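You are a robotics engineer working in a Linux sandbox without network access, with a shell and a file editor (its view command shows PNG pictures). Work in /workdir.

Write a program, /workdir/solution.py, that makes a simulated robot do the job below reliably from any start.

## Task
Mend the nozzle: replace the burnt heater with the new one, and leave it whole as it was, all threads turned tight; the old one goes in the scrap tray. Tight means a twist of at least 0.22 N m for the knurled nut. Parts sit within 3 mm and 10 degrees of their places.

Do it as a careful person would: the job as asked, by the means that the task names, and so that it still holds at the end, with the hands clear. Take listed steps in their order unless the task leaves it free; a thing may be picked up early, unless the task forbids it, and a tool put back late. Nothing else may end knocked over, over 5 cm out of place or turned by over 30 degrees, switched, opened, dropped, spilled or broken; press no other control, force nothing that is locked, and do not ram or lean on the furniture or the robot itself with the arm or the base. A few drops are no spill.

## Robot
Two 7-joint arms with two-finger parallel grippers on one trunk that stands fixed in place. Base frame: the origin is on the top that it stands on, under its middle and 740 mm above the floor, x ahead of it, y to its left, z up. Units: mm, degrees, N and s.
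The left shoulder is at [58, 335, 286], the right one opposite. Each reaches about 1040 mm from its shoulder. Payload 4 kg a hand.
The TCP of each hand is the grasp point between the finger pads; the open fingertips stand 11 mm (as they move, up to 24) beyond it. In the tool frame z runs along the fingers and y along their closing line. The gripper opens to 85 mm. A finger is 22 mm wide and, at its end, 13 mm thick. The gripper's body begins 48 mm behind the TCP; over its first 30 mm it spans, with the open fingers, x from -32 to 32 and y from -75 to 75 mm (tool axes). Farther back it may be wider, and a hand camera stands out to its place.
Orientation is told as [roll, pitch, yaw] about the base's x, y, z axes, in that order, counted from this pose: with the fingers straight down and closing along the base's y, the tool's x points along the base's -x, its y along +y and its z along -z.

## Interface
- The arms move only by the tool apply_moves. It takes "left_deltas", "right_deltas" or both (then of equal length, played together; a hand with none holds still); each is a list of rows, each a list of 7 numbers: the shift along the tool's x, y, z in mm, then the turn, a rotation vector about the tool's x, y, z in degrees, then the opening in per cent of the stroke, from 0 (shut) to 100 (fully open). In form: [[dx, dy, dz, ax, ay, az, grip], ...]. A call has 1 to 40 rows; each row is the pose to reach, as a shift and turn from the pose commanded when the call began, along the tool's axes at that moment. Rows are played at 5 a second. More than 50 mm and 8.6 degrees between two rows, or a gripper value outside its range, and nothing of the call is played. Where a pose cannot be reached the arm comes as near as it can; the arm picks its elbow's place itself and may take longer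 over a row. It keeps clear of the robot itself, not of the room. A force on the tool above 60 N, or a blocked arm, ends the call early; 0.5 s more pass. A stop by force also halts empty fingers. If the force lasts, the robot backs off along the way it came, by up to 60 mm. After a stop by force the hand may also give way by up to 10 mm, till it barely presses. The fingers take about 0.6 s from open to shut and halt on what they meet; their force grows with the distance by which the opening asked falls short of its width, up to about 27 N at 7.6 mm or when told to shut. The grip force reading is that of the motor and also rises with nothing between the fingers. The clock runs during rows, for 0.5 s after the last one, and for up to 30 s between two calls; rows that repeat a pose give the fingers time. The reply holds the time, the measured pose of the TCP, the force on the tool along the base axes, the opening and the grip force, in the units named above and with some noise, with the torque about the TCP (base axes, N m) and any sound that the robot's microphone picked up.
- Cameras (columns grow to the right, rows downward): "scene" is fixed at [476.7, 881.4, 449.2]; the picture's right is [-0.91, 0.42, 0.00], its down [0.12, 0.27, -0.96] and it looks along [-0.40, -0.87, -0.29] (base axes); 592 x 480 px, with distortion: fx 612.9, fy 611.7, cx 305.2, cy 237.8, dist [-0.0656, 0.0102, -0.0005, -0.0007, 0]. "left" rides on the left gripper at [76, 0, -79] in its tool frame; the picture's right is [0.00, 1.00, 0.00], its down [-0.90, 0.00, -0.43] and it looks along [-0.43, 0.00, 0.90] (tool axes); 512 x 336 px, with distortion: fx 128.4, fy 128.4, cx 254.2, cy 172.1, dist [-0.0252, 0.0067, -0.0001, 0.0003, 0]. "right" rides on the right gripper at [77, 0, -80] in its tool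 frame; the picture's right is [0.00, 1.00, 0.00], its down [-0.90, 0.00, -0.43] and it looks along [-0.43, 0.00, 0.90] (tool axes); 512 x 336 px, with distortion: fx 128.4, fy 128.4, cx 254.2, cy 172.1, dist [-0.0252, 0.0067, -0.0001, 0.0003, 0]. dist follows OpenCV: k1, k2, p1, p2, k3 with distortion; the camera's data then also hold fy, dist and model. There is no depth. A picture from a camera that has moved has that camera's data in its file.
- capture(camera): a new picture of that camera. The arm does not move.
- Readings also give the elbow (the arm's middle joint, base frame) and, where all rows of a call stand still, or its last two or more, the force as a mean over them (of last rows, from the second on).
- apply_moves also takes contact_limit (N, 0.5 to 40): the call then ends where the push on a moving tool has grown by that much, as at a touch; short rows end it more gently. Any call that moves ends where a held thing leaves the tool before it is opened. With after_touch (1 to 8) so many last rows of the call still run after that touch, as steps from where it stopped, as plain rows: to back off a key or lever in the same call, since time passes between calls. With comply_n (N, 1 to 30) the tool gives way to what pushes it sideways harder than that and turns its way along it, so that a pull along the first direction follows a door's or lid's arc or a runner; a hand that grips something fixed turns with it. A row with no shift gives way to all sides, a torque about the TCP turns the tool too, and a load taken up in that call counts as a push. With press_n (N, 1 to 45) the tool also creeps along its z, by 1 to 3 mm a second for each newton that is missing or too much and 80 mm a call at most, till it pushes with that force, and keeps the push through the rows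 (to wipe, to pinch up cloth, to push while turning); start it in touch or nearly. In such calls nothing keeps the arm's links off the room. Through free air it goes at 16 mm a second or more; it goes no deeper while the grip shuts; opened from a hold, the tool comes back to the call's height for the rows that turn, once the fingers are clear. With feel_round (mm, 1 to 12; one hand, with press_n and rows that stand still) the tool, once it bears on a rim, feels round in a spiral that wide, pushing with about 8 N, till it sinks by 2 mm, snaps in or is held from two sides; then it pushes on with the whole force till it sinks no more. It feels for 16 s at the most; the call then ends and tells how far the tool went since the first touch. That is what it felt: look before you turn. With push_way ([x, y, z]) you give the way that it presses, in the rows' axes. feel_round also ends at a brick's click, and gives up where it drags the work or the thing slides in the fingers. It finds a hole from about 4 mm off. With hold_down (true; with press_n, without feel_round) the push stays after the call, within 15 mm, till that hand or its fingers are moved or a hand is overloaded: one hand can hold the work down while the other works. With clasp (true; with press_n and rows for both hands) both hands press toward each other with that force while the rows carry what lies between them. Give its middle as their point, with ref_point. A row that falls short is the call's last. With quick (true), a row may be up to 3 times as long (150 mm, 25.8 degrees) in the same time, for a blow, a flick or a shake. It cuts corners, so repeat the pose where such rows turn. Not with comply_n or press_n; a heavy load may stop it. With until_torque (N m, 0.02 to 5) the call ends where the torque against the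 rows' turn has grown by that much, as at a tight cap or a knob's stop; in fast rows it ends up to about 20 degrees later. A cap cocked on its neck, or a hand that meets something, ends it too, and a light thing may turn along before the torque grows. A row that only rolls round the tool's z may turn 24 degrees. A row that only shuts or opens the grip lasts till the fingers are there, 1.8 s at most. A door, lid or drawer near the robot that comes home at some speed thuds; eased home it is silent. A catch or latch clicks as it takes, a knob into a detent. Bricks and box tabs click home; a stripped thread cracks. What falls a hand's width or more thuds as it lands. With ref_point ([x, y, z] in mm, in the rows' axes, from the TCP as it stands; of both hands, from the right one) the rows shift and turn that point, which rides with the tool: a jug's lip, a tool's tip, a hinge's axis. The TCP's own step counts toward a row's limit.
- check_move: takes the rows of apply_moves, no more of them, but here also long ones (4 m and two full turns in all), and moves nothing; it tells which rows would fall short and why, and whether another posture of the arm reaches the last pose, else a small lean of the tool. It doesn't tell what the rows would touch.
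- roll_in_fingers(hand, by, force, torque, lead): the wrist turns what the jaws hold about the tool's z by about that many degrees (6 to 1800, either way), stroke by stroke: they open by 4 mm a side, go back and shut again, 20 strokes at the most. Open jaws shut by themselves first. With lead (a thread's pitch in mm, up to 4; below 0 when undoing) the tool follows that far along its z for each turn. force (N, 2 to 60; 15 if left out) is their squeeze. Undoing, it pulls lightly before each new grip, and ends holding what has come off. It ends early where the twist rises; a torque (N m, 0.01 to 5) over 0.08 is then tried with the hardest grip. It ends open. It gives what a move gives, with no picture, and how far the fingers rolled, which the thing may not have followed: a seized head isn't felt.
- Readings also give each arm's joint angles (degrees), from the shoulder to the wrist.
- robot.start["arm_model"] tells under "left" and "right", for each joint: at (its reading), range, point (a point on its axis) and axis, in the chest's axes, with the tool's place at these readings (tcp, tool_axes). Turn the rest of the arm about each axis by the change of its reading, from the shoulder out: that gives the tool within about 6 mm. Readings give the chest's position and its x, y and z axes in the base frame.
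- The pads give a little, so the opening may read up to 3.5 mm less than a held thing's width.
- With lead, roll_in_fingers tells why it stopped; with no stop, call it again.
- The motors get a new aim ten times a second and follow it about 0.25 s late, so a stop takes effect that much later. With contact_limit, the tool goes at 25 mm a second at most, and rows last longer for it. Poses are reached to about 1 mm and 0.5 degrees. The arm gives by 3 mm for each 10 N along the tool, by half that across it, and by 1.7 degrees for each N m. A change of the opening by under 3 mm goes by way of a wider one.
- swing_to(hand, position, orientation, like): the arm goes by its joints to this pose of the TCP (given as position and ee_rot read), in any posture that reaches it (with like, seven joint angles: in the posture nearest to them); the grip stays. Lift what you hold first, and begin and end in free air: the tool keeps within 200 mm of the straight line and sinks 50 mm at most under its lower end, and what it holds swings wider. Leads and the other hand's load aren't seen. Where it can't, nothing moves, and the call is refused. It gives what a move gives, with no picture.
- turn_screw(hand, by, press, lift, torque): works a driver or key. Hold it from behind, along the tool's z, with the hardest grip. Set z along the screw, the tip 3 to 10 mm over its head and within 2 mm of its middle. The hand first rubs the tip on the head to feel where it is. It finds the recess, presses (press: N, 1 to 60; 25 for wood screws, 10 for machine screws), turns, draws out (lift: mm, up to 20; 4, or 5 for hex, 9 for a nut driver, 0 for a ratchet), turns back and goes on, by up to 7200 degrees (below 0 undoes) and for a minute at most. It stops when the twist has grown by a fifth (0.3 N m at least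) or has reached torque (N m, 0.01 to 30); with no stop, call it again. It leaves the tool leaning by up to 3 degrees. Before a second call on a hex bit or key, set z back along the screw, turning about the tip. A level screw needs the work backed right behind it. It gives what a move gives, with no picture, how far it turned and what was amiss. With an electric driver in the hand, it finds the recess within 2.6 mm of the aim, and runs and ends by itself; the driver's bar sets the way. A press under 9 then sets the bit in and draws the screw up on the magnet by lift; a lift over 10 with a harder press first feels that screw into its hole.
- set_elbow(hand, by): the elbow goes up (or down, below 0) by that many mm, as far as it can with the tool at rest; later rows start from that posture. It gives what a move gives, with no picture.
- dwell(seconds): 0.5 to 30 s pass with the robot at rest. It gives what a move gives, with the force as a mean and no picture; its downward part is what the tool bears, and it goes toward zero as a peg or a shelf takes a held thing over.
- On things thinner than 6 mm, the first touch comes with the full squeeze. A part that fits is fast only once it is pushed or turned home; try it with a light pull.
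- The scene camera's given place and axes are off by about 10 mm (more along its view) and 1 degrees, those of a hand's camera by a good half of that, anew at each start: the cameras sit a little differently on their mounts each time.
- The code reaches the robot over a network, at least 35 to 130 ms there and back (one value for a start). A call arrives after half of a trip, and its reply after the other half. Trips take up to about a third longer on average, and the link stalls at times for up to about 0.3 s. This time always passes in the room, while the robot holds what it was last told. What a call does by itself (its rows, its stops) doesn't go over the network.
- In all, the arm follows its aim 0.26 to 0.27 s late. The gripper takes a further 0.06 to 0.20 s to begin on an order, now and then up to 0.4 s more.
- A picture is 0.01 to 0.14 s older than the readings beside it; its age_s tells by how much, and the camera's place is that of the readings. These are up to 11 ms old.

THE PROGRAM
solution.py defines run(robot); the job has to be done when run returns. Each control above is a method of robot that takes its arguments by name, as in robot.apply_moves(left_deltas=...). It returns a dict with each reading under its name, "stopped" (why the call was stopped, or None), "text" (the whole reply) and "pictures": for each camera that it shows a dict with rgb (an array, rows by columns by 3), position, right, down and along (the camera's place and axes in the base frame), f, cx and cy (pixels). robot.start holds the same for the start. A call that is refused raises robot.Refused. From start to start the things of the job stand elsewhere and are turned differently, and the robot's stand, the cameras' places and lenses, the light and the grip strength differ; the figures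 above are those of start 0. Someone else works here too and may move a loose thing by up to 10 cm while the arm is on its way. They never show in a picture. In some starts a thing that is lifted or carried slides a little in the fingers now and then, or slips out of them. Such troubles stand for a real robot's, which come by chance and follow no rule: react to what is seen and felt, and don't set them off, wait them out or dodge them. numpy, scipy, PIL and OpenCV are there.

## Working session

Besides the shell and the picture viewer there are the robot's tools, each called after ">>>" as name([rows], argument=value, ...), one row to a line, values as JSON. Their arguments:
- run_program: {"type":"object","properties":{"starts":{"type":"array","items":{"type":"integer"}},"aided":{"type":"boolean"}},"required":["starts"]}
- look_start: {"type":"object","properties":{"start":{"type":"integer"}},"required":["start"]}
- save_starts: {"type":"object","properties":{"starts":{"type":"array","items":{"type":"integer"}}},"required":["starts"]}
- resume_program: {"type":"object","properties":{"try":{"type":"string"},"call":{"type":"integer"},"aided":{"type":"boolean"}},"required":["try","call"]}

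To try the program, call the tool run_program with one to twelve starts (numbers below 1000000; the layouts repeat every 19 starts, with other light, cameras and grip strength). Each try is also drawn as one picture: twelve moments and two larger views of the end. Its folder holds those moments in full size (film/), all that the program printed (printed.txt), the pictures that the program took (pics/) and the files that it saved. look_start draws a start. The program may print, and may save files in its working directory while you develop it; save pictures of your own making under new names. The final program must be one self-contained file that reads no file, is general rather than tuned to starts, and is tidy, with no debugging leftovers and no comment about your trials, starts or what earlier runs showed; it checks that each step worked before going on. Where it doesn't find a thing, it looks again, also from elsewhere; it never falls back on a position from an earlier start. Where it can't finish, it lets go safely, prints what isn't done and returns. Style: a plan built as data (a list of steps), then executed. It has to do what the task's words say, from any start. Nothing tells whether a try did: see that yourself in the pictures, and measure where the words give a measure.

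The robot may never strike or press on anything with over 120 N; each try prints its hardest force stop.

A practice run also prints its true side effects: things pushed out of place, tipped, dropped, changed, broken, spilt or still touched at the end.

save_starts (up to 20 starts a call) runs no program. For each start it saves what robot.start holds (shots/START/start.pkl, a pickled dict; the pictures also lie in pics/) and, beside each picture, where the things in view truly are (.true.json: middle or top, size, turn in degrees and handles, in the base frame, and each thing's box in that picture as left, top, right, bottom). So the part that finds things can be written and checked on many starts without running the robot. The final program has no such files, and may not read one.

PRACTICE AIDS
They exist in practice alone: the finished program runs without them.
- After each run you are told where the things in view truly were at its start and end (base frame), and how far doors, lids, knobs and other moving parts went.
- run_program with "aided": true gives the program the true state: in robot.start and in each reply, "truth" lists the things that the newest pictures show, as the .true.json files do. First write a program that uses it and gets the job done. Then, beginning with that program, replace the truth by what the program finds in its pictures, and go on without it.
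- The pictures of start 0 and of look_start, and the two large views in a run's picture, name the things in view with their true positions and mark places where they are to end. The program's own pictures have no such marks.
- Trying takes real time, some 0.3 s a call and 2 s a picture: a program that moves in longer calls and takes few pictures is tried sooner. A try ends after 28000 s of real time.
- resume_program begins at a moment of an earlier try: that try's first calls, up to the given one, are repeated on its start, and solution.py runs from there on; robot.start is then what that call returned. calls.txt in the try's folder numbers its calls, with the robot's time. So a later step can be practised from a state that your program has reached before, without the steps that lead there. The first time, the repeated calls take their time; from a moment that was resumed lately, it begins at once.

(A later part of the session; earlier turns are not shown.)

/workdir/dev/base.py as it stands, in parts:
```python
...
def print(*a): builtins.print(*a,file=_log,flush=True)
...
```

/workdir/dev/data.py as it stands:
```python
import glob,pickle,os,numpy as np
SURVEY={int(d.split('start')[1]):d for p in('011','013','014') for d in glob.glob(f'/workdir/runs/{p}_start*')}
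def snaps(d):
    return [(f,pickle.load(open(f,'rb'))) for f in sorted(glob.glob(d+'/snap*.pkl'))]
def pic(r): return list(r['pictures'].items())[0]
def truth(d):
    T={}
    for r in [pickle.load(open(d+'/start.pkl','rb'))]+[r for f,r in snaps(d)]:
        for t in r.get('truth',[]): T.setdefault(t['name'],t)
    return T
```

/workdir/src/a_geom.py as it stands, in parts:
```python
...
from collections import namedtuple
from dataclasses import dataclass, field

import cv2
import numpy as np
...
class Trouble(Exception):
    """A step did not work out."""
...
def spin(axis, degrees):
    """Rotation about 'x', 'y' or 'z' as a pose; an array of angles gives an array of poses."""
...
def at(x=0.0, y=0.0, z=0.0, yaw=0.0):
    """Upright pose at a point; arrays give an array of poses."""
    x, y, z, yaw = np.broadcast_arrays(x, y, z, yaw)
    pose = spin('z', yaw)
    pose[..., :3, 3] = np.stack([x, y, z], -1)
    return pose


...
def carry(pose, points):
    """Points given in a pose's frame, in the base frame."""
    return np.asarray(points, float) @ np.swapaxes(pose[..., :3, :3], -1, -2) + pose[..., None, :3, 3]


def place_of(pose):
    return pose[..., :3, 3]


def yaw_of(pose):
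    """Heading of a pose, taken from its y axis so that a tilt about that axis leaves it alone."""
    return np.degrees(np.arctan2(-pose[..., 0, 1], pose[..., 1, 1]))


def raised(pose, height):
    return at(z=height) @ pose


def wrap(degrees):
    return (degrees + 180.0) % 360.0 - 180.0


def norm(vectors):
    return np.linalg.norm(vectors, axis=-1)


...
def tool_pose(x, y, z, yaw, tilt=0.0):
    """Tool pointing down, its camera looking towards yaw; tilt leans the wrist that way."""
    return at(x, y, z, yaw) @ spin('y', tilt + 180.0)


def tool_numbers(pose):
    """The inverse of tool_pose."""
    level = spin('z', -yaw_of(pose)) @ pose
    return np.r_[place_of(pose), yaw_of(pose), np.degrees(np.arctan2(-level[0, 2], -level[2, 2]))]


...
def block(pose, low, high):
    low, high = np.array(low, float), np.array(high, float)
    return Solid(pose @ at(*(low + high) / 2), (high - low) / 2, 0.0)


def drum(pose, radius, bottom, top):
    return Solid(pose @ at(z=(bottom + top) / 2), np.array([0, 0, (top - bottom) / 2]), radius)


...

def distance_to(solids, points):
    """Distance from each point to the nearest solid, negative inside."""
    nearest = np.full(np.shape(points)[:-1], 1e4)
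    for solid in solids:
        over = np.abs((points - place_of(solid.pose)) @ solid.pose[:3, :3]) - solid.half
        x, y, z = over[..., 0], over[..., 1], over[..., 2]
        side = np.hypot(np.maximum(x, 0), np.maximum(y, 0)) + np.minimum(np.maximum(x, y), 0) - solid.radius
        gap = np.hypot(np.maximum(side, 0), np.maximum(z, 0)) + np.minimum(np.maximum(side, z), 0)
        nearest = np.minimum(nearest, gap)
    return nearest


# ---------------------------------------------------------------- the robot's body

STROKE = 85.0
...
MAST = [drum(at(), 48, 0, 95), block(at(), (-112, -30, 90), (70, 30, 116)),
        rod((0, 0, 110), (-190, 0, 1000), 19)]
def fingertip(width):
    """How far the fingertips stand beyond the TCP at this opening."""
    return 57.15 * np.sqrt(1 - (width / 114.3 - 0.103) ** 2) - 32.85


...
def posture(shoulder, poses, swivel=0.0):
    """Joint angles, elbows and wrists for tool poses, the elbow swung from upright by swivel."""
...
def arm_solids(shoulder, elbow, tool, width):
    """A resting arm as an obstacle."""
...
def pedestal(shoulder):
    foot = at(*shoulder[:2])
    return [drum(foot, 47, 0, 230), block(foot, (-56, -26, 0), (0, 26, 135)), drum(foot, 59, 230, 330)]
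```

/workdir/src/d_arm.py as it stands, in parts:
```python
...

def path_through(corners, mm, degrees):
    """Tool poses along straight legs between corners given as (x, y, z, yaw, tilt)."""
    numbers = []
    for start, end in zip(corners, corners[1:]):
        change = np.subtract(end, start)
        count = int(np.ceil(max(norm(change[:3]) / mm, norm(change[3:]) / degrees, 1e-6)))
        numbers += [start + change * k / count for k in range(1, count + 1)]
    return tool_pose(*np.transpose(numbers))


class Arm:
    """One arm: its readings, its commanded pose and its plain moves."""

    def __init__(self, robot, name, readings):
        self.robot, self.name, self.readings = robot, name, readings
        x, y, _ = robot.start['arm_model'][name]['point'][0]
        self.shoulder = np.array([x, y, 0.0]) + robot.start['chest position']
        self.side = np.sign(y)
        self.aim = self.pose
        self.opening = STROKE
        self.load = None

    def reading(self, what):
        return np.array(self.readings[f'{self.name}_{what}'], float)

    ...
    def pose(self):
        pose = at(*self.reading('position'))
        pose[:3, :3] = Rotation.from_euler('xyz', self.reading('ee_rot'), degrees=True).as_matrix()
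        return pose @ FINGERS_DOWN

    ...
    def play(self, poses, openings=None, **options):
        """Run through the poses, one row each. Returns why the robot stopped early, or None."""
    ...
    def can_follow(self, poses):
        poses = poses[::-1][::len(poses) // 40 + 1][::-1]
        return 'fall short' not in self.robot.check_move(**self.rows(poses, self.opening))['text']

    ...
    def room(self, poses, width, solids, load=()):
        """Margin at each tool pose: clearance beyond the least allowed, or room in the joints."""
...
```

View /tmp/m.png

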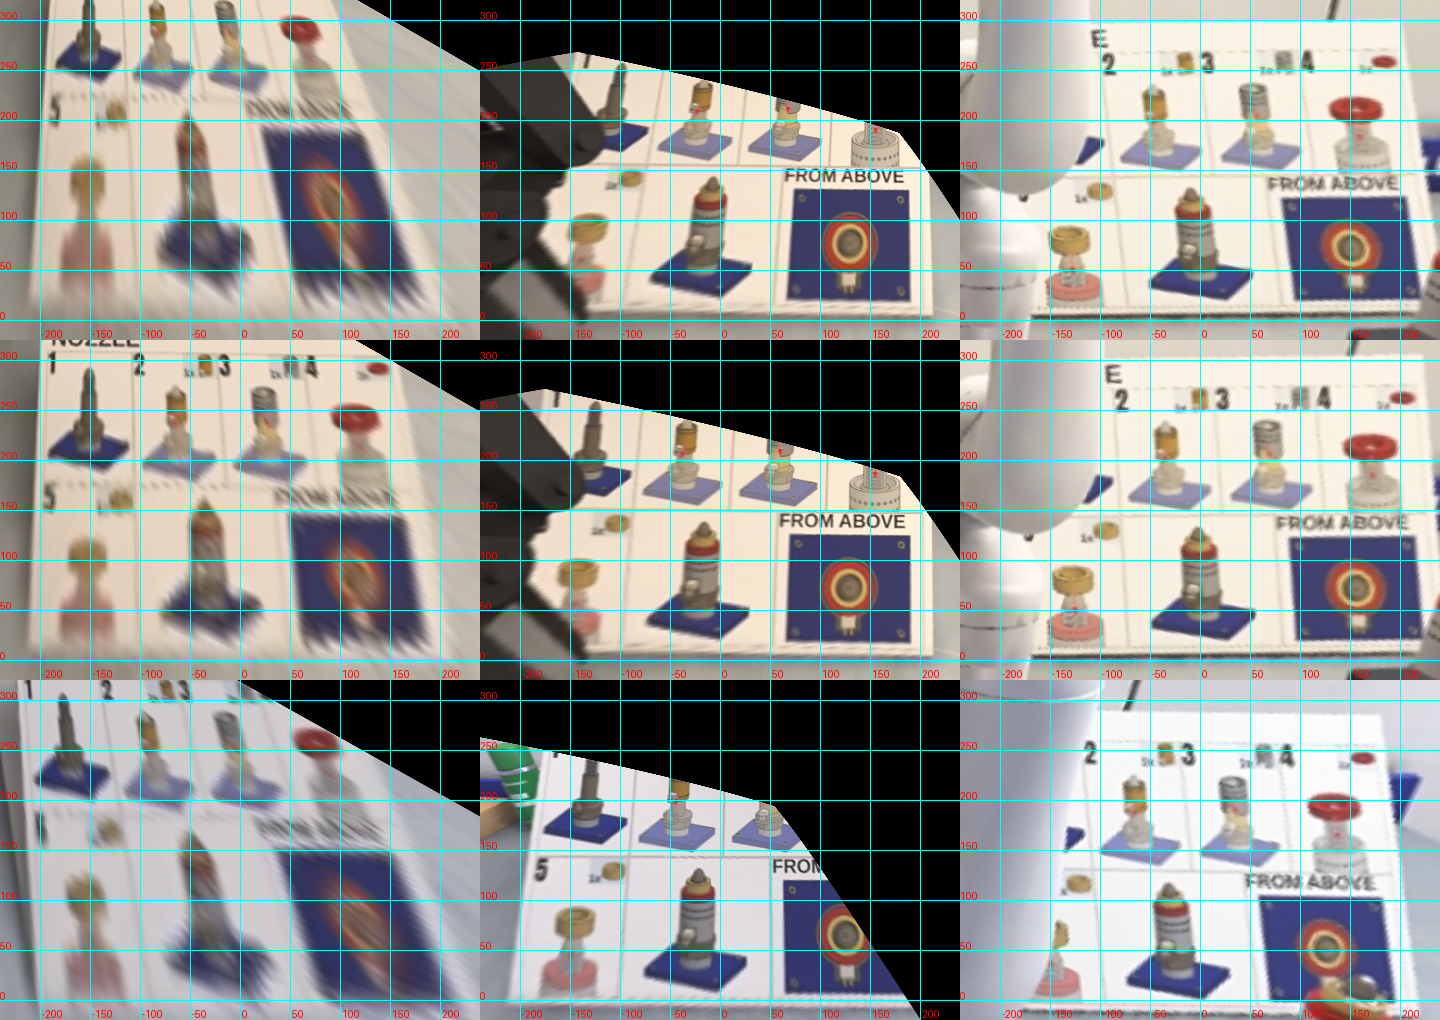

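```bash
cd /workdir
cat > src/b_parts.py <<'EOF'


# ---------------------------------------------------------------- the things of the job

POST_TOP = 152.0
PLATE = (45.0, 50.0, 10.0)
PLUG = ((20.0, -8.0, 3.0), (37.0, 8.0, 19.0))
PLUG_REACH = 44.0
TRAY, TRAY_FLOOR = (75.0, 60.0, 30.0), 4.0
LEAFLET_LEAN = 28.0
PITCH, THREAD = 1.5, 6.2
TIGHT = 0.22


@dataclass(eq=False)
class Part:
    """A round part that fits over the post. Its pose is the middle of its foot, x towards its plug or slot."""
    name: str
    radius: float
    bore: float
    height: float
    seat: float
    colour: str
    key: str = ''
    place: str = 'post'
    pose: np.ndarray = None

    @property
    def reach(self):
        return PLUG_REACH if self.key == 'plug' else self.radius

    @property
    def clear_opening(self):
        return 2 * self.radius + 22

    def solids(self):
        plug = [block(self.pose, PLUG[0], (PLUG_REACH,) + PLUG[1][1:])] if self.key == 'plug' else []
        return [drum(self.pose, self.radius, 0, self.height)] + plug

    def balls(self, pose):
        """Balls that cover the part at a pose."""
        around = [(x * self.radius / 2, y * self.radius / 2, z) for x in (-1, 1) for y in (-1, 1)
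                  for z in (6, self.height - 6)]
        points = around + [(PLUG_REACH - 10, 0, 10)] * (self.key == 'plug')
        return np.c_[carry(pose, points), np.full(len(points), 12.0)]

    def grip(self, tilt):
        """Tool pose that holds the part when it stands at the origin, the camera looking along x."""
        tip = fingertip(2 * self.radius)
        lowest = max(POST_TOP - 43 - tip - self.seat - 8 * abs(np.sin(np.radians(tilt))), 1.8)
        edge = 11.0 if tilt >= 0 else -11.0
        return tool_pose(edge * np.cos(np.radians(2 * tilt)), 0, lowest, 0, tilt) @ at(edge, 0, -tip)


def nozzle_parts():
    parts = [Part('nut', 18.5, 12.0, 15.0, 119.0, 'brass'),
             Part('ring', 26.0, 12.8, 9.0, 110.0, 'red'),
             Part('guard', 26.0, 22.5, 60.0, 50.0, 'steel', 'slot'),
             Part('burnt heater', 20.5, 15.5, 50.0, 50.0, 'black', 'plug'),
             Part('new heater', 20.5, 15.5, 50.0, 50.0, 'yellow', 'plug', 'bench')]
    return {part.name: part for part in parts}


def post_solids(pose):
    x, y, z = PLATE
    return [block(pose, (-x, -y, 0), (x, y, z)), drum(pose, 30, 0, 50), block(pose, (0, -14, 40), (42, 14, 62)),
            drum(pose, 15, 0, POST_TOP)]


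def tray_solids(pose):
    x, y, z = TRAY
    return [block(pose @ spin('z', turn), (long - 4, -short, 0), (long, short, z))
            for turn, long, short in ((0, x, y), (90, y, x), (180, x, y), (270, y, x))]


def leaflet_solids(pose):
    """The leaning board, its stand and the stores behind it. The pose is the middle of its foot, y pointing back."""
    return [block(pose @ spin('x', -LEAFLET_LEAN), (-216, -6, 0), (216, 40, 306)),
            block(pose, (-216, 0, 0), (216, 200, 10)), block(pose, (-600, 150, 0), (600, 500, 270))]
EOF
python - <<'EOF'
import re
s=open('/workdir/src/d_arm.py').read()
a=s.index('def path_through'); b=s.index('class Arm')
s=s[:a]+s[b:]
s=s.replace("""        self.load = None
""","""        self.part = self.hold = None
""")
s=s.replace('''"""One arm: its readings, its commanded pose and its plain moves."""''','''"""One arm: its readings, its commanded pose, the part it holds and that part's pose in the tool frame."""''')
s+='''
    def polar(self, pose):
        """A tool pose as seen from the shoulder: distance, bearing, height, turn of the wrist and tilt."""
        x, y, z, yaw, tilt = tool_numbers(pose) - np.r_[self.shoulder[:2], 0, 0, 0]
        bearing = np.degrees(np.arctan2(y, x))
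        return np.array([np.hypot(x, y), bearing, z, wrap(yaw - bearing - 180), tilt])

    def path(self, corners, mm=30.0, degrees=7.5):
        """Tool poses along the legs between corners given as polar numbers."""
        numbers = []
        for start, end in zip(corners, corners[1:]):
            out, around, up, turn, tilt = end - start
            shift = norm([out, up, max(start[0], end[0]) * np.radians(around)])
            count = int(np.ceil(max(shift / mm, np.hypot(around + turn, tilt) / degrees)))
            numbers += [start + (end - start) * k / count for k in range(1, count + 1)]
        distance, bearing, z, turn, tilt = np.transpose(numbers or corners[-1:])
        x, y = self.shoulder[:2, None] + distance * [np.cos(np.radians(bearing)), np.sin(np.radians(bearing))]
        return tool_pose(x, y, z, bearing + 180 + turn, tilt)

    def routes(self, goal, width, solids):
        """Clear paths to a pose: the plain ones first, then ever wider detours."""
        load = [self.part.balls(self.hold)] if self.part else []
        start, end = self.polar(self.aim), self.polar(goal)
        least = min(10.0, *self.room(np.array([self.aim, goal]), width, solids, load)) - 2
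        chance = np.random.default_rng(0)
        detours = [(rise, 0.0) for rise in (0, 30, 70, 120, 180)]
        detours += [(chance.uniform(0, 50 + 100 * spread), spread) for spread in np.linspace(0.3, 2.0, 400)]
        for rise, spread in detours:
            middle = np.array([start, start, end, end])
            middle[:, 2] = max(start[2], end[2]) + rise
            middle[1:3] += spread * chance.normal(0, (40, 6, 15, 35, 6), (2, 5))
            corners = [start, *middle, end]
            if self.room(self.path(corners, 12.0, 4.0), width, solids, load).min() >= least:
                yield self.path(corners)

    def travel(self, goal, solids, opening=None):
        """Go to a pose on a clear path. Returns why the arm did not get there, or None."""
        width = self.width if self.part or opening is None else max(self.width, opening)
        for poses in islice(self.routes(goal, width, solids), 12):
            if self.can_follow(poses):
                return self.play(np.concatenate([poses[:-1], [goal, goal]]), opening)
        return 'there is no clear way'
'''
open('/workdir/src/d_arm.py','w').write(s)
s=open('/workdir/src/a_geom.py').read()
s=s.replace("from dataclasses import dataclass, field\n","from dataclasses import dataclass\nfrom itertools import islice\n")
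open('/workdir/src/a_geom.py','w').write(s)
EOF
cat > /tmp/a.py <<'EOF'
exec(open('/workdir/src/a_geom.py').read()+open('/workdir/src/b_parts.py').read())
np.set_printoptions(suppress=True,precision=1)
for p in nozzle_parts().values():
    for t in (0,15,30,-30,45,60):
        g=p.grip(t); tip=fingertip(2*p.radius)
        print(p.name,t,place_of(g)+[0,0,p.seat],carry(g,[(11,0,tip),(-11,0,tip)])[:,[0,2]].ravel())
EOF
python /tmp/a.py | head -24; grep -h "STOP\|stopped" runs/0*/log.txt | sed 's/.*\(STOP\|stopped\)//' | cut -c1-200 | sed 's/[0-9]\+/N/g' | sort | uniq -c | sort -rn | head
```

```text
nut 0 [ -0.    0.  143.7] [-11.    1.8  11.    1.8]
nut 15 [  4.8   0.  145.8] [-11.7   7.5   9.5   1.8]
nut 30 [  7.4   0.  146.1] [-13.6  12.8   5.5   1.8]
nut -30 [ -7.4   0.  146.1] [-5.5  1.8 13.6 12.8]
nut 45 [  8.4   0.  144.8] [-15.6  17.4   0.    1.8]
nut 60 [  8.8   0.  141.8] [-16.5  20.9  -5.5   1.8]
ring 0 [ -0.    0.  132.4] [-11.    1.8  11.    1.8]
ring 15 [  4.2   0.  134.6] [-11.7   7.5   9.5   1.8]
ring 30 [  6.3   0.  135.2] [-13.6  12.8   5.5   1.8]
ring -30 [ -6.3   0.  135.2] [-5.5  1.8 13.6 12.8]
ring 45 [  6.8   0.  134.2] [-15.6  17.4   0.    1.8]
ring 60 [  6.9   0.  131.6] [-16.5  20.9  -5.5   1.8]
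guard 0 [ -0.   0. 109.] [-11.   38.4  11.   38.4]
guard 15 [  4.2   0.  109.1] [-11.7  42.    9.5  36.3]
guard 30 [  6.3   0.  107.7] [-13.6  45.4   5.5  34.4]
guard -30 [ -6.3   0.  107.7] [-5.5 34.4 13.6 45.4]
guard 45 [  6.8   0.  105.1] [-15.6  48.3   0.   32.7]
guard 60 [  6.9   0.  101.3] [-16.5  50.5  -5.5  31.4]
burnt heater 0 [ -0.   0. 109.] [-11.   36.6  11.   36.6]
burnt heater 15 [  4.7   0.  109. ] [-11.7  40.2   9.5  34.5]
burnt heater 30 [  7.2   0.  107.5] [-13.6  43.6   5.5  32.6]
burnt heater -30 [ -7.2   0.  107.5] [-5.5 32.6 13.6 43.6]
burnt heater 45 [  8.1   0.  104.6] [-15.6  46.5   0.   30.9]
burnt heater 60 [  8.4   0.  100.4] [-16.5  48.7  -5.5  29.7]
    127  None
     13  in row N (right hand): the force on the tool changed by as much as was asked; the commanded pose now lies on the row's line, as far along as the tool got
      5 ': None, 'time_s': N.N, 'fingers rolled': -N.N, 'strokes': N}
      3 ': 'it turns too hard, or the strokes slip, at about N.N N m', 'time_s': N.N, 'fingers rolled': -N.N, 'strokes': N}
      3  it turns too hard, or the strokes slip, at about N.N N m
      1 ': None, 'time_s': N.N, "right joints allow a turn about the tool's z of": [N.N, -N.N]}
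```

```bash
cd /workdir && cat > src/e_plan.py <<'EOF'


# ---------------------------------------------------------------- the bench, and ways to move a part on it

YAWS = np.arange(0.0, 360.0, 10.0)
TILTS = np.array([0.0, 15.0, -15.0, 30.0, -30.0, 45.0, 60.0])
NO_WAY = -1000.0

Move = namedtuple('Move', 'score arm grip goal place')


def hover_height(pose, place):
    """How far a part has to rise from where it stands before it can go sideways."""
    return POST_TOP + 12 - pose[2, 3] if place == 'post' else 55.0


class Bench:
    """What is known of the things on the bench, and of the room that they leave."""

    def __init__(self, arms):
        self.arms = arms
        self.worker = None
        self.parts = nozzle_parts()
        self.post = self.tray = self.leaflet = None
        self.barred = []

    def seat(self, part):
        return raised(self.post, part.seat)

    def things(self, without=None, over_post=False):
        """Solids of all that stands on the bench, but for one part and, if asked, the nozzle."""
        solids = list(MAST)
        for pose, shape in ((self.leaflet, leaflet_solids), (self.tray, tray_solids),
                            (None if over_post else self.post, post_solids)):
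            solids += shape(pose) if pose is not None else []
        for part in self.parts.values():
            away = part is without or part.place == 'hand' or (over_post and part.place == 'post')
            solids += part.solids() if part.pose is not None and not away else []
        return solids

    def obstacles(self, arm, without=None, over_post=False):
        """The things, and the other arm, which is taken to be at rest."""
        other, = (a for a in self.arms if a is not arm)
        rest = other.rest_pose()
        elbow = posture(other.shoulder, rest)[1]
        return (self.things(without, over_post) + pedestal(other.shoulder)
                + arm_solids(other.shoulder, elbow, rest, STROKE))

    def margins(self, arm, part, pose, place, tilts=TILTS[:1]):
        """The arm's margin for each tilt and yaw of the tool, holding a part at a pose and lifting it."""
        tools = at(*place_of(pose), YAWS) @ np.array([part.grip(tilt) for tilt in tilts])[:, None]
        way_up = at(z=np.linspace(0, hover_height(pose, place), 3 + (place == 'post')))[:, None, None] @ tools
        margin = arm.room(way_up, part.clear_opening, self.obstacles(arm, part, place == 'post')).min(0)
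        for who, tool in self.barred:
            alike = (norm(place_of(tools - tool)[..., :2]) < 30) & (norm(norm((tools - tool)[..., :3, :3])) < 0.55)
            margin[alike & (who is arm)] = -1
        return margin

    def grip_scores(self, part, pose, place, arms, tilts):
        """How good each arm, tilt and yaw is for holding a part at a pose."""
        scores = np.full((2, len(TILTS), len(YAWS)), NO_WAY)
        for arm in arms:
            margin = self.margins(arm, part, pose, place, TILTS[:tilts])
            merit = np.minimum(margin, 24) + margin / 50 - 0.3 * np.abs(TILTS[:tilts, None])
            scores[self.arms.index(arm), :tilts] = np.where(margin >= 1, merit - 8 * (arm is not self.worker), NO_WAY)
        return scores

    def outline(self):
        """Hull of the feet of all that is known to stand on the bench."""
        circle = carry(spin('z', YAWS), [(1.0, 0, 0)])[:, 0]
        corners = np.array([(x, y, 0) for x in (-1, 1) for y in (-1, 1)])
        feet = [arm.shoulder + 47 * circle for arm in self.arms]
        feet += [48 * circle, carry(self.post, corners * PLATE), carry(self.tray, corners * TRAY),
                 carry(self.leaflet, corners * (210, 0, 0))]
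        feet += [carry(part.pose, part.radius * circle) for part in self.parts.values()
                 if part.place == 'bench' and part.pose is not None]
        return cv2.convexHull(np.vstack(feet)[:, :2].astype(np.float32))

    def free_spots(self, part, is_bare):
        """Spots on the bench where a part can stand, each with its cost, the best first and none close together."""
        steps = np.arange(-360, 361, 12.0)
        spots = carry(self.post, [(x, y, 0) for x in steps for y in steps])
        outline = self.outline()
        inside = np.array([cv2.pointPolygonTest(outline, (x, y), True) for x, y, _ in spots]) - part.radius
        solids = self.things(part) + [solid for arm in self.arms for solid in pedestal(arm.shoulder)]
        gap = np.min([distance_to(solids, spots + (0, 0, z)) for z in (3, 50, 100)], 0) - part.reach
        cost = 0.04 * norm(spots - place_of(self.post)) - 0.4 * np.minimum(gap, 32) - 0.2 * np.minimum(inside, 30)
        chosen = []
        for index in np.argsort(cost):
            if gap[index] > 10 and inside[index] > -20 and all(norm(spots[index] - spots[k]) > 30 for k in chosen):
                chosen += [index] if is_bare(spots[index], part.reach) else []
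        return [(at(*spots[index]), cost[index] - cost[chosen[0]]) for index in chosen]

    def goals(self, part, place, is_bare):
        """Where the part may end, each with its cost and the scores of the grips there."""
        if place == 'post':
            scores = self.grip_scores(part, self.seat(part), place, [self.worker], 1)
            key_hidden = np.abs(wrap(YAWS - yaw_of(self.post))) < 85
            return [(self.seat(part), scores - 10 * key_hidden * (part.key == 'plug'))]
        if place == 'tray':
            spots = [(self.tray @ at(x, y, TRAY_FLOOR), np.hypot(x, y) / 5) for x in (0, -20, 20) for y in (0, -6, 6)]
            arms, tilts = self.arms, len(TILTS)
        else:
            spots, arms, tilts = self.free_spots(part, is_bare)[:40], [self.worker], 1
        return [(spot, self.grip_scores(part, spot, place, arms, tilts) - cost) for spot, cost in spots]

    def next_move(self, part, place, is_bare):
        """The best move that brings a part to its place, or else to a spot from which it can be brought there."""
        def hops(start, end):
            """Scores by turn of the part, arm, tilt and yaw at the start."""
            turns = np.arange(len(YAWS))
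            return np.array([np.minimum(start, np.roll(end, -k, -1)) - abs(wrap(YAWS[k])) / 90 for k in turns])

        def best(scores, goal, goal_place):
            turn, arm, tilt, yaw = np.unravel_index(np.argmax(scores), scores.shape)
            grip = spin('z', YAWS[yaw] - yaw_of(part.pose)) @ part.grip(TILTS[tilt])
            if not (keyed and goal_place == 'post'):
                goal = at(*place_of(goal), yaw_of(part.pose) + YAWS[turn])
            return Move(scores.max(), self.arms[arm], grip, goal, goal_place)

        keyed = bool(part.key) and place == 'post'
        needed = round((yaw_of(self.post) - yaw_of(part.pose)) / 10) % len(YAWS)
        allowed = np.where(keyed & (np.arange(len(YAWS)) != needed), NO_WAY, 0.0)
        start = self.grip_scores(part, part.pose, part.place, [self.worker] if part.place == 'post' else self.arms,
                                 len(TILTS))
        goals = self.goals(part, place, is_bare)
        moves = [best(hops(start, end) + allowed[:, None, None, None], goal, place) for goal, end in goals]
        if place != 'bench' and max(move.score for move in moves) < 0:
            ends = np.max([end for _, end in goals], 0)
            for spot, cost in self.free_spots(part, is_bare)[:50]:
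                middle = self.grip_scores(part, spot, 'bench', self.arms, len(TILTS))
                onward = hops(middle, ends).max((1, 2, 3))
                onward = np.roll(onward[::-1], needed + 1) if keyed else np.full(len(YAWS), onward.max())
                first = hops(start, middle)
                both = np.minimum(first, onward[:, None, None, None]) + (first + onward[:, None, None, None]) / 10
                moves.append(best(both - cost / 2 - 14, spot, 'bench'))
        move = max(moves, key=lambda move: move.score, default=None)
        if move is None or move.score < NO_WAY / 2:
            raise Trouble(f'no arm can bring the {part.name} to the {place}')
        return move

    def free_turn(self, arm):
        """The widest run of tool yaws (first, last) at which the arm can work on the nut."""
        nut = self.parts['nut']
        margin = self.margins(arm, nut, self.seat(nut), 'post')[0]
        runs = [(np.minimum(np.roll(margin, -first)[:count + 1], 24), first, count)
                for first in range(len(YAWS)) for count in range(28)]
        run, first, count = max(runs, key=lambda item: np.sum(item[0]) if item[0].min() >= 1 else NO_WAY)
        return (YAWS[first], YAWS[first] + YAWS[count]) if run.min() >= 1 else (0.0, 0.0)
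EOF
python - <<'EOF'
s=open('/workdir/src/d_arm.py').read()
s=s.replace('''    def solids(self):
        return arm_solids(self.shoulder, self.reading('elbow'), self.pose, self.width)
''','''    def rest_pose(self):
        return tool_pose(-30, self.side * 670, 450, 180 + self.side * 90)
''')
open('/workdir/src/d_arm.py','w').write(s)
EOF
cat > dev/offplan.py <<'EOF'
import sys,time; sys.path.insert(0,'/workdir/dev')
from data import *
exec(''.join(open(f'/workdir/src/{n}.py').read() for n in('a_geom','b_parts','d_arm','e_plan')))
np.set_printoptions(suppress=True,precision=0,linewidth=200)
class R: pass
def setup(s):
    d=SURVEY[s]; T=truth(d); r=R(); r.start=pickle.load(open(d+'/start.pkl','rb'))
    arms=[Arm(r,n,dict(r.start)) for n in('left','right')]; B=Bench(arms)
    n=T['knurled nut']; B.post=at(*n['centre'][:2],0,n['yaw']-90)
    t=T['scrap tray']; B.tray=at(*t['top'][:2],0,t['yaw'])
    t=T['leaflet']; B.leaflet=at(*t['centre'][:2],0,t['yaw'])@at(0,-96.5,0)
    for p in B.parts.values(): p.pose=B.seat(p)
    t=T['heater']; B.parts['new heater'].pose=at(*t['centre'][:2],0,t['yaw']-90)@at(-11.5)
    return B
def route(B,arm,goal,w,part=None):
    t=time.time(); r=next(arm.routes(goal,w,B.obstacles(arm)),None); arm.aim=goal
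    return 'NONE' if r is None else '%d%s'%(len(r),'(%.1fs)'%(time.time()-t) if time.time()-t>.3 else '')
if __name__=='__main__':
  for s in (map(int,sys.argv[1:]) if sys.argv[1:] else sorted(SURVEY)):
    B=setup(s); fr=[B.free_turn(a) for a in B.arms]; B.worker=B.arms[int(np.argmax([b-a for a,b in fr]))]
    print(s,B.worker.name,np.array(fr).ravel(),place_of(B.post)[:2])
    for a in B.arms: a.aim=a.rest_pose()
    for name,place in(('nut','bench'),('ring','bench'),('guard','bench'),('burnt heater','tray'),('new heater','post'),('guard','post'),('ring','post'),('nut','post')):
        p=B.parts[name]
        for k in range(3):
            t=time.time()
            try: m=B.next_move(p,place,lambda *a:True)
            except Trouble as e: print('  ',e); break
            t=time.time()-t; a=m.arm; o=[x for x in B.arms if x is not a][0]; r0=route(B,o,o.rest_pose(),85)
            r1=route(B,a,raised(p.pose@m.grip,hover_height(p.pose,p.place)),p.clear_opening); a.part=p; a.hold=np.linalg.inv(m.grip); src=p.pose; p.place='hand'
            r2=route(B,a,raised(m.goal@m.grip,hover_height(m.goal,m.place)),2*p.radius); a.part=None
            if m.score<15 or m.place!=place or 'NONE' in (r0,r1,r2) or len(sys.argv)>1: print('  ',name,m.place,a.name,'%.0f'%m.score,tool_numbers(src@m.grip),tool_numbers(m.goal@m.grip),r0,r1,r2,'%.1fs'%t)
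            p.pose,p.place=m.goal,m.place
            if m.place==place: break
EOF
time python dev/offplan.py
```

```text
0 left [320. 590. 130. 400.] [ 80. 100.]
   nut bench left 12 [ 80. 100. 144.  20.  -0.] [128. -44.  25.  20.  -0.] 1 49 10 1.1s
   ring bench left 9 [ 80. 100. 132.  90.  -0.] [164.  16.  22.  90.  -0.] 1 14 9 0.8s
   guard bench left 5 [ 80. 100. 109.  -0.  -0.] [ 104. -164.   59.   -0.   -0.] 1 17 13 0.8s
   burnt heater tray left 2 [  80.  100.  109. -120.   -0.] [  93. -200.   63. -120.   -0.] 1 36 15 2.0s
   new heater bench right -14 [187. 263.  59. 120.  -0.] [188. 100.  59. -50.  -0.] NONE NONE 26 3.2s
   new heater post left 5 [188. 100.  59.  90.  -0.] [ 80. 100. 109.  92.  -0.] 59 47 8 0.1s
   guard post left 5 [ 104. -164.   59.   40.   -0.] [ 80. 100. 109.  40.  -0.] 1 13 13 0.2s
   ring post left 9 [164.  16.  22.  80.  -0.] [ 80. 100. 132.  80.  -0.] 1 11 9 0.2s
   nut post left 12 [128. -44.  25.  20.  -0.] [ 80. 100. 144.  20.  -0.] 1 12 10 0.2s
1 left [330. 600. 100. 370.] [ 170. -150.]
   nut bench left 24 [ 170. -150.  144.  120.   -0.] [206. -42.  25. 120.  -0.] 1 NONE 8 0.7s
   new heater post left 20 [ 201. -352.   59.  140.   -0.] [ 170. -150.  109.   69.   -0.] 1 35(2.8s) NONE 0.2s
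2 left [ 90. 250.   0.   0.] [ 170. -250.]
   nut bench left 23 [ 170. -250.  144.  170.   -0.] [  62. -154.   25.  170.   -0.] 1 NONE 18 1.2s
   new heater bench left -8 [  73. -491.   55.   40.   45.] [  -5. -196.   55.   50.   45.] 1 36(3.3s) NONE 4.2s
   new heater post left 12 [ -10. -202.   59. -170.   -0.] [ 170. -250.  109.  172.   -0.] 1 34(0.5s) 21 0.2s
3 left [ 90. 250.   0.   0.] [ 170. -250.]
   nut bench left 23 [ 170. -250.  144.  170.   -0.] [ 242. -130.   25.  170.   -0.] 1 NONE 9 0.7s
   new heater post left 10 [  46. -162.   59.   40.   -0.] [ 170. -250.  109.  -26.   -0.] 1 19 18 0.1s
4 left [330. 600. 100. 370.] [ 170. -150.]
   nut bench left 24 [ 170. -150.  144.  120.   -0.] [206. -42.  25. 120.  -0.] 1 NONE 8 0.7s
   new heater post left 11 [  29. -217.   59.  -20.   -0.] [ 170. -150.  109.   89.   -0.] 1 28 NONE 0.2s
5 left [330. 600. 100. 370.] [ 170. -150.]
   nut bench left 24 [ 170. -150.  144.   20.   -0.] [ 266. -198.   25.   20.   -0.] 1 NONE 8 0.9s
6 right [  0.   0. 130. 400.] [130. 150.]
7 left [330. 600. 130. 400.] [130. 100.]
   nut bench left 14 [130. 100. 144. 120.  -0.] [166.  -8.  25. 120.  -0.] 1 46 8 0.9s
   ring bench left 12 [130. 100. 132.  -0.  -0.] [  34. -140.   22.   -0.   -0.] 1 20 14 0.7s
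   guard bench left 8 [130. 100. 109. 110.  -0.] [118. -56.  59. 110.  -0.] 1 20 10 0.7s
   new heater bench right -11 [230. 214.  59. -30.  -0.] [238. 124.  59. 160.  -0.] NONE NONE 23 3.5s
   new heater post left 8 [238. 124.  59.  90.  -0.] [130. 100. 109.  89.  -0.] NONE 44 8 0.2s
   guard post left 8 [118. -56.  59.  -0.  -0.] [130. 100. 109.  -0.  -0.] 1 16 10 0.2s
   ring post left 12 [  34. -140.   22.   -0.   -0.] [130. 100. 132.  -0.  -0.] 1 15 14 0.2s
   nut post left 14 [166.  -8.  25. 120.  -0.] [130. 100. 144. 120.  -0.] 1 20 8 0.2s
8 right [  0.   0. 110. 270.] [170. 250.]
   nut bench right 23 [ 170.  250.  144. -170.   -0.] [ 254.  334.   25. -170.   -0.] 1 NONE NONE 0.9s
   ring bench right 23 [ 170.  250.  132. -170.   -0.] [ 278.  214.   22. -170.   -0.] 1 NONE 8 0.9s
   burnt heater tray right 7 [174. 243. 105. -60.  45.] [154. 523.  59. -60.  45.] 1 20 14 1.4s
   new heater post right 11 [114.  18.  59. -10.  -0.] [170. 250. 109.  34.  -0.] 1 34(0.9s) 12 0.2s
   nut post right 23 [ 254.  334.   25. -170.   -0.] [ 170.  250.  144. -170.   -0.] 1 NONE NONE 0.2s
9 right [  0.   0. 110. 270.] [170. 250.]
   nut bench right 23 [ 170.  250.  144. -170.   -0.] [ 170.  106.   25. -170.   -0.] 1 NONE 9 0.8s
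   burnt heater tray right 7 [174. 243. 105. -60.  45.] [154. 523.  59. -60.  45.] 1 33 14 1.3s
   new heater post right 9 [  64.   96.   59. -110.   -0.] [170. 250. 109.  26.  -0.] 1 32(3.3s) 23 0.1s
10 left [320. 590. 130. 400.] [ 80. 100.]
   nut bench left 12 [ 80. 100. 144.  20.  -0.] [128. -44.  25.  20.  -0.] 1 49 10 0.7s
   ring bench left 9 [ 80. 100. 132. 150.  -0.] [ -16. -140.   22.  150.   -0.] 1 22 19 0.7s
   guard bench left 5 [ 80. 100. 109.  -0.  -0.] [ 104. -164.   59.   -0.   -0.] 1 33 13 0.7s
   burnt heater tray left 2 [  80.  100.  109. -120.   -0.] [  93. -200.   63. -120.   -0.] 1 36 15 1.3s
   new heater bench right -15 [187. 282.  59. -90.  -0.] [188. 112.  59. 130.  -0.] NONE NONE 19 4.3s
   new heater post left 4 [188. 112.  59.  90.  -0.] [ 80. 100. 109.  87.  -0.] 60 46 8 0.2s
   guard post left 5 [ 104. -164.   59.   40.   -0.] [ 80. 100. 109.  40.  -0.] 1 13 13 0.2s
   ring post left 9 [ -16. -140.   22.  150.   -0.] [ 80. 100. 132. 150.  -0.] 1 26 19 0.2s
   nut post left 12 [128. -44.  25.  20.  -0.] [ 80. 100. 144.  20.  -0.] 1 22 10 0.2s
11 left [320. 590. 120. 390.] [ 120. -100.]
   burnt heater tray left 13 [ 125. -105.  107.  130.  -30.] [105. 175.  61. 130. -30.] 1 11 14 1.3s
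   new heater post left 4 [  97. -226.   59. -160.   -0.] [ 120. -100.  109.   64.   -0.] 1 NONE NONE 0.1s
12 right [  0.   0. 130. 400.] [ 80. 150.]
   ring bench right 11 [  80.  150.  132. -110.   -0.] [ 164.   -6.   22. -110.   -0.] 1 9 11 0.5s
13 right [  0.   0. 120. 270.] [130. 200.]
   nut bench right 23 [130. 200. 144.  -0.  -0.] [ -2. 200.  25.  -0.  -0.] 1 NONE 17 0.8s
   new heater post right 11 [ 176.  345.   59. -120.   -0.] [130. 200. 109. 125.  -0.] 1 22 NONE 0.1s
14 left [ 90. 250.   0.   0.] [ 170. -250.]
   nut bench left 23 [ 170. -250.  144.  170.   -0.] [  62. -154.   25.  170.   -0.] 1 NONE 18 0.7s
   new heater bench left -10 [ 142. -530.   55.   70.   45.] [  -6. -195.   55.   60.   45.] 1 30(0.7s) NONE 4.5s
   new heater post left 10 [ -10. -202.   59.   30.   -0.] [ 170. -250.  109.  -28.   -0.] 1 9 21(0.6s) 0.2s
15 left [320. 590. 120. 390.] [ 120. -100.]
   burnt heater tray left 13 [ 125. -105.  107.  130.  -30.] [105. 175.  61. 130. -30.] 1 17 14 1.3s
16 right [ 80. 230. 130. 400.] [ 30. 100.]
   burnt heater tray right 10 [  35.  105.  107. -130.  -30.] [  52. -173.   61. -110.  -30.] 1 9 14 1.4s
17 left [320. 590. 120. 390.] [ 120. -100.]
   burnt heater tray left 13 [ 125. -105.  107.  130.  -30.] [105. 175.  61. 130. -30.] 1 18 14 1.3s
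18 left [330. 600.   0.   0.] [ 230. -250.]
   nut bench left 24 [ 230. -250.  144.  120.   -0.] [ 266. -142.   25.  120.   -0.] 1 NONE 8 0.9s
   burnt heater tray left 7 [ 228. -243.  107.  110.   30.] [ 249. -503.   61.  110.   30.] 1 12 NONE 1.3s
real	5m15.272s
user	5m10.658s
sys	0m4.575s
```

```bash
cd /workdir && python - <<'EOF'
s=open('/workdir/src/a_geom.py').read()
a=s.index('def distance_to'); b=s.index("# ---------------------------------------------------------------- the robot's body")
s=s[:a]+'''def distance_to(solids, points):
    """Distance from each point to the nearest solid, negative inside."""
    def corner(a, b):
        return np.sqrt(np.maximum(a, 0) ** 2 + np.maximum(b, 0) ** 2) + np.minimum(np.maximum(a, b), 0)

    poses, half, radius = (np.array(column, np.float32) for column in zip(*solids))
    frames = np.linalg.inv(poses)
    flat = np.reshape(points, (-1, 3)).astype(np.float32).T
    x, y, z = (np.abs(frames[:, k, :3] @ flat + frames[:, k, 3:]) - half[:, k, None] for k in range(3))
    return corner(corner(x, y) - radius[:, None], z).min(0).reshape(np.shape(points)[:-1])


'''+s[b:]
open('/workdir/src/a_geom.py','w').write(s)

s=open('/workdir/src/d_arm.py').read()
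a=s.index('    def path(self'); b=s.index("    def travel")
s=s[:a]+'''    def path(self, corners, step=1.0):
        """Tool poses along the legs between corners given as polar numbers, so many rows apart."""
        numbers = []
        for start, end in zip(corners, corners[1:]):
            count = int(np.ceil(rows_between(start, end) / step))
            numbers += [start + (end - start) * k / count for k in range(1, count + 1)]
        distance, bearing, z, turn, tilt = np.transpose(numbers or corners[-1:])
        x, y = self.shoulder[:2, None] + distance * [np.cos(np.radians(bearing)), np.sin(np.radians(bearing))]
        return tool_pose(x, y, z, bearing + 180 + turn, tilt)

    def routes(self, goal, width, solids):
        """Clear paths to a pose: plain ones over the top first, then those that a random search finds."""
        load = [self.part.balls(self.hold)] if self.part else []
        ends = np.array([self.aim, goal])
        room_at_ends = self.room(ends, width, solids, load)
        start, end = self.polar(self.aim), self.polar(goal)

        def clear(*corners):
            poses = self.path(corners, 0.4)
            away = norm(place_of(poses[:, None] - ends))
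            needed = np.minimum(np.min(np.minimum(room_at_ends - 1.5, 8) + 0.08 * away, -1), 18)
            return np.all(self.room(poses, width, solids, load) >= needed)

        def shortened(corners):
            skip = next(k for k in range(len(corners) - 1, 0, -1) if k == 1 or clear(corners[0], corners[k]))
            return corners[:1] + (shortened(corners[skip:]) if skip < len(corners) - 1 else corners[-1:])

        for level in min(start[2], end[2]) + np.array([0, 35, 70, 110, 160, 220]):
            corners = [start, *(np.r_[e[:2], max(e[2], level), e[3:]] for e in (start, end)), end]
            if clear(*corners):
                yield self.path(corners)
        chance = np.random.default_rng(0)
        low, high = np.minimum(start, end) - (100, 20, 0, 60, 10), np.maximum(start, end) + (100, 20, 200, 60, 10)
        trees = [[start]], [[end]]
        for k in range(3000):
            own, other = trees[k % 2], trees[1 - k % 2]
            target = chance.uniform(low, high)
            branch = own[np.argmin(rows_between(np.array([b[-1] for b in own]), target))]
            tip = branch[-1] + (target - branch[-1]) * min(1, chance.uniform(1, 6) / rows_between(branch[-1], target))
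            if clear(branch[-1], tip):
                own.append(branch + [tip])
                twig = other[np.argmin(rows_between(np.array([b[-1] for b in other]), tip))]
                if clear(tip, twig[-1]):
                    yield self.path(shortened((own[-1] + twig[::-1])[::1 - 2 * (k % 2)]))
                    trees = [[start]], [[end]]

'''+s[b:]
s=s.replace('''class Arm:''','''def rows_between(start, end):
    """How many rows of a travel lie between poses given as polar numbers (see Arm.polar)."""
    out, around, up, turn, tilt = (end - start).T
    arc = np.maximum(start[..., 0], end[..., 0]) * np.radians(around)
    return np.maximum(np.sqrt(out ** 2 + up ** 2 + arc ** 2) / 30, np.hypot(around + turn, tilt) / 7.5)


class Arm:''')
open('/workdir/src/d_arm.py','w').write(s)

s=open('/workdir/src/e_plan.py').read()
a=s.index('    def free_turn')
s=s[:a]+'''    def choose_worker(self):
        """Take the arm with the most room at the post, and note the yaws through which it can turn there."""
        nut, runs = self.parts['nut'], []
        for arm in self.arms:
            margin = np.minimum(self.margins(arm, nut, self.seat(nut), 'post')[0], 40)
            runs += [(arm, first, np.roll(margin, -k)[:count])
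                     for k, first in enumerate(YAWS) for count in range(6, 28)]
        self.worker, first, margin = max(runs, key=lambda run: np.sum(run[2]) if min(run[2]) >= 4 else min(run[2]))
        if min(margin) < 1:
            raise Trouble('neither arm has room to work on the nozzle')
        self.work_yaws = first + YAWS[:len(margin)]
'''
s=s.replace("        self.worker = None\n","        self.worker = self.work_yaws = None\n")
open('/workdir/src/e_plan.py','w').write(s)
s=open('/workdir/dev/offplan.py').read()
s=s.replace("fr=[B.free_turn(a) for a in B.arms]; B.worker=B.arms[int(np.argmax([b-a for a,b in fr]))]","B.choose_worker()").replace("np.array(fr).ravel()","B.work_yaws[[0,-1]]").replace("m.score<15","m.score<9")
open('/workdir/dev/offplan.py','w').write(s)
EOF
export OMP_NUM_THREADS=1; time python dev/offplan.py
```

```text
0 right [130. 390.] [ 80. 100.]
1 left [330. 590.] [ 170. -150.]
2 left [ 90. 200.] [ 170. -250.]
   new heater bench left -8 [  73. -491.   55.   40.   45.] [  -5. -196.   55.   50.   45.] 1 29 23 1.6s
3 left [ 90. 200.] [ 170. -250.]
4 left [330. 590.] [ 170. -150.]
5 left [330. 590.] [ 170. -150.]
6 right [130. 390.] [130. 150.]
7 right [130. 390.] [130. 100.]
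8 right [160. 270.] [170. 250.]
   burnt heater tray right 7 [174. 243. 105. -60.  45.] [154. 523.  59. -60.  45.] 1 16 14 0.5s
9 right [160. 270.] [170. 250.]
   burnt heater tray right 7 [174. 243. 105. -60.  45.] [154. 523.  59. -60.  45.] 1 33 14 0.5s
10 right [130. 390.] [ 80. 100.]
11 left [330. 590.] [ 120. -100.]
   new heater post left 4 [  97. -226.   59. -160.   -0.] [ 120. -100.  109.   64.   -0.] 1 21 19 0.1s
12 right [140. 400.] [ 80. 150.]
13 right [120. 260.] [130. 200.]
14 left [ 90. 200.] [ 170. -250.]
   new heater bench left -10 [ 142. -530.   55.   70.   45.] [  -6. -195.   55.   60.   45.] 1 30 26 1.8s
15 left [330. 590.] [ 120. -100.]
16 right [130. 390.] [ 30. 100.]
17 left [330. 590.] [ 120. -100.]
18 left [340. 600.] [ 230. -250.]
   burnt heater tray left 7 [ 228. -243.  107.  110.   30.] [ 249. -503.   61.  110.   30.] 1 8 16 0.6s
real	0m47.135s
user	0m41.188s
sys	0m5.791s
```

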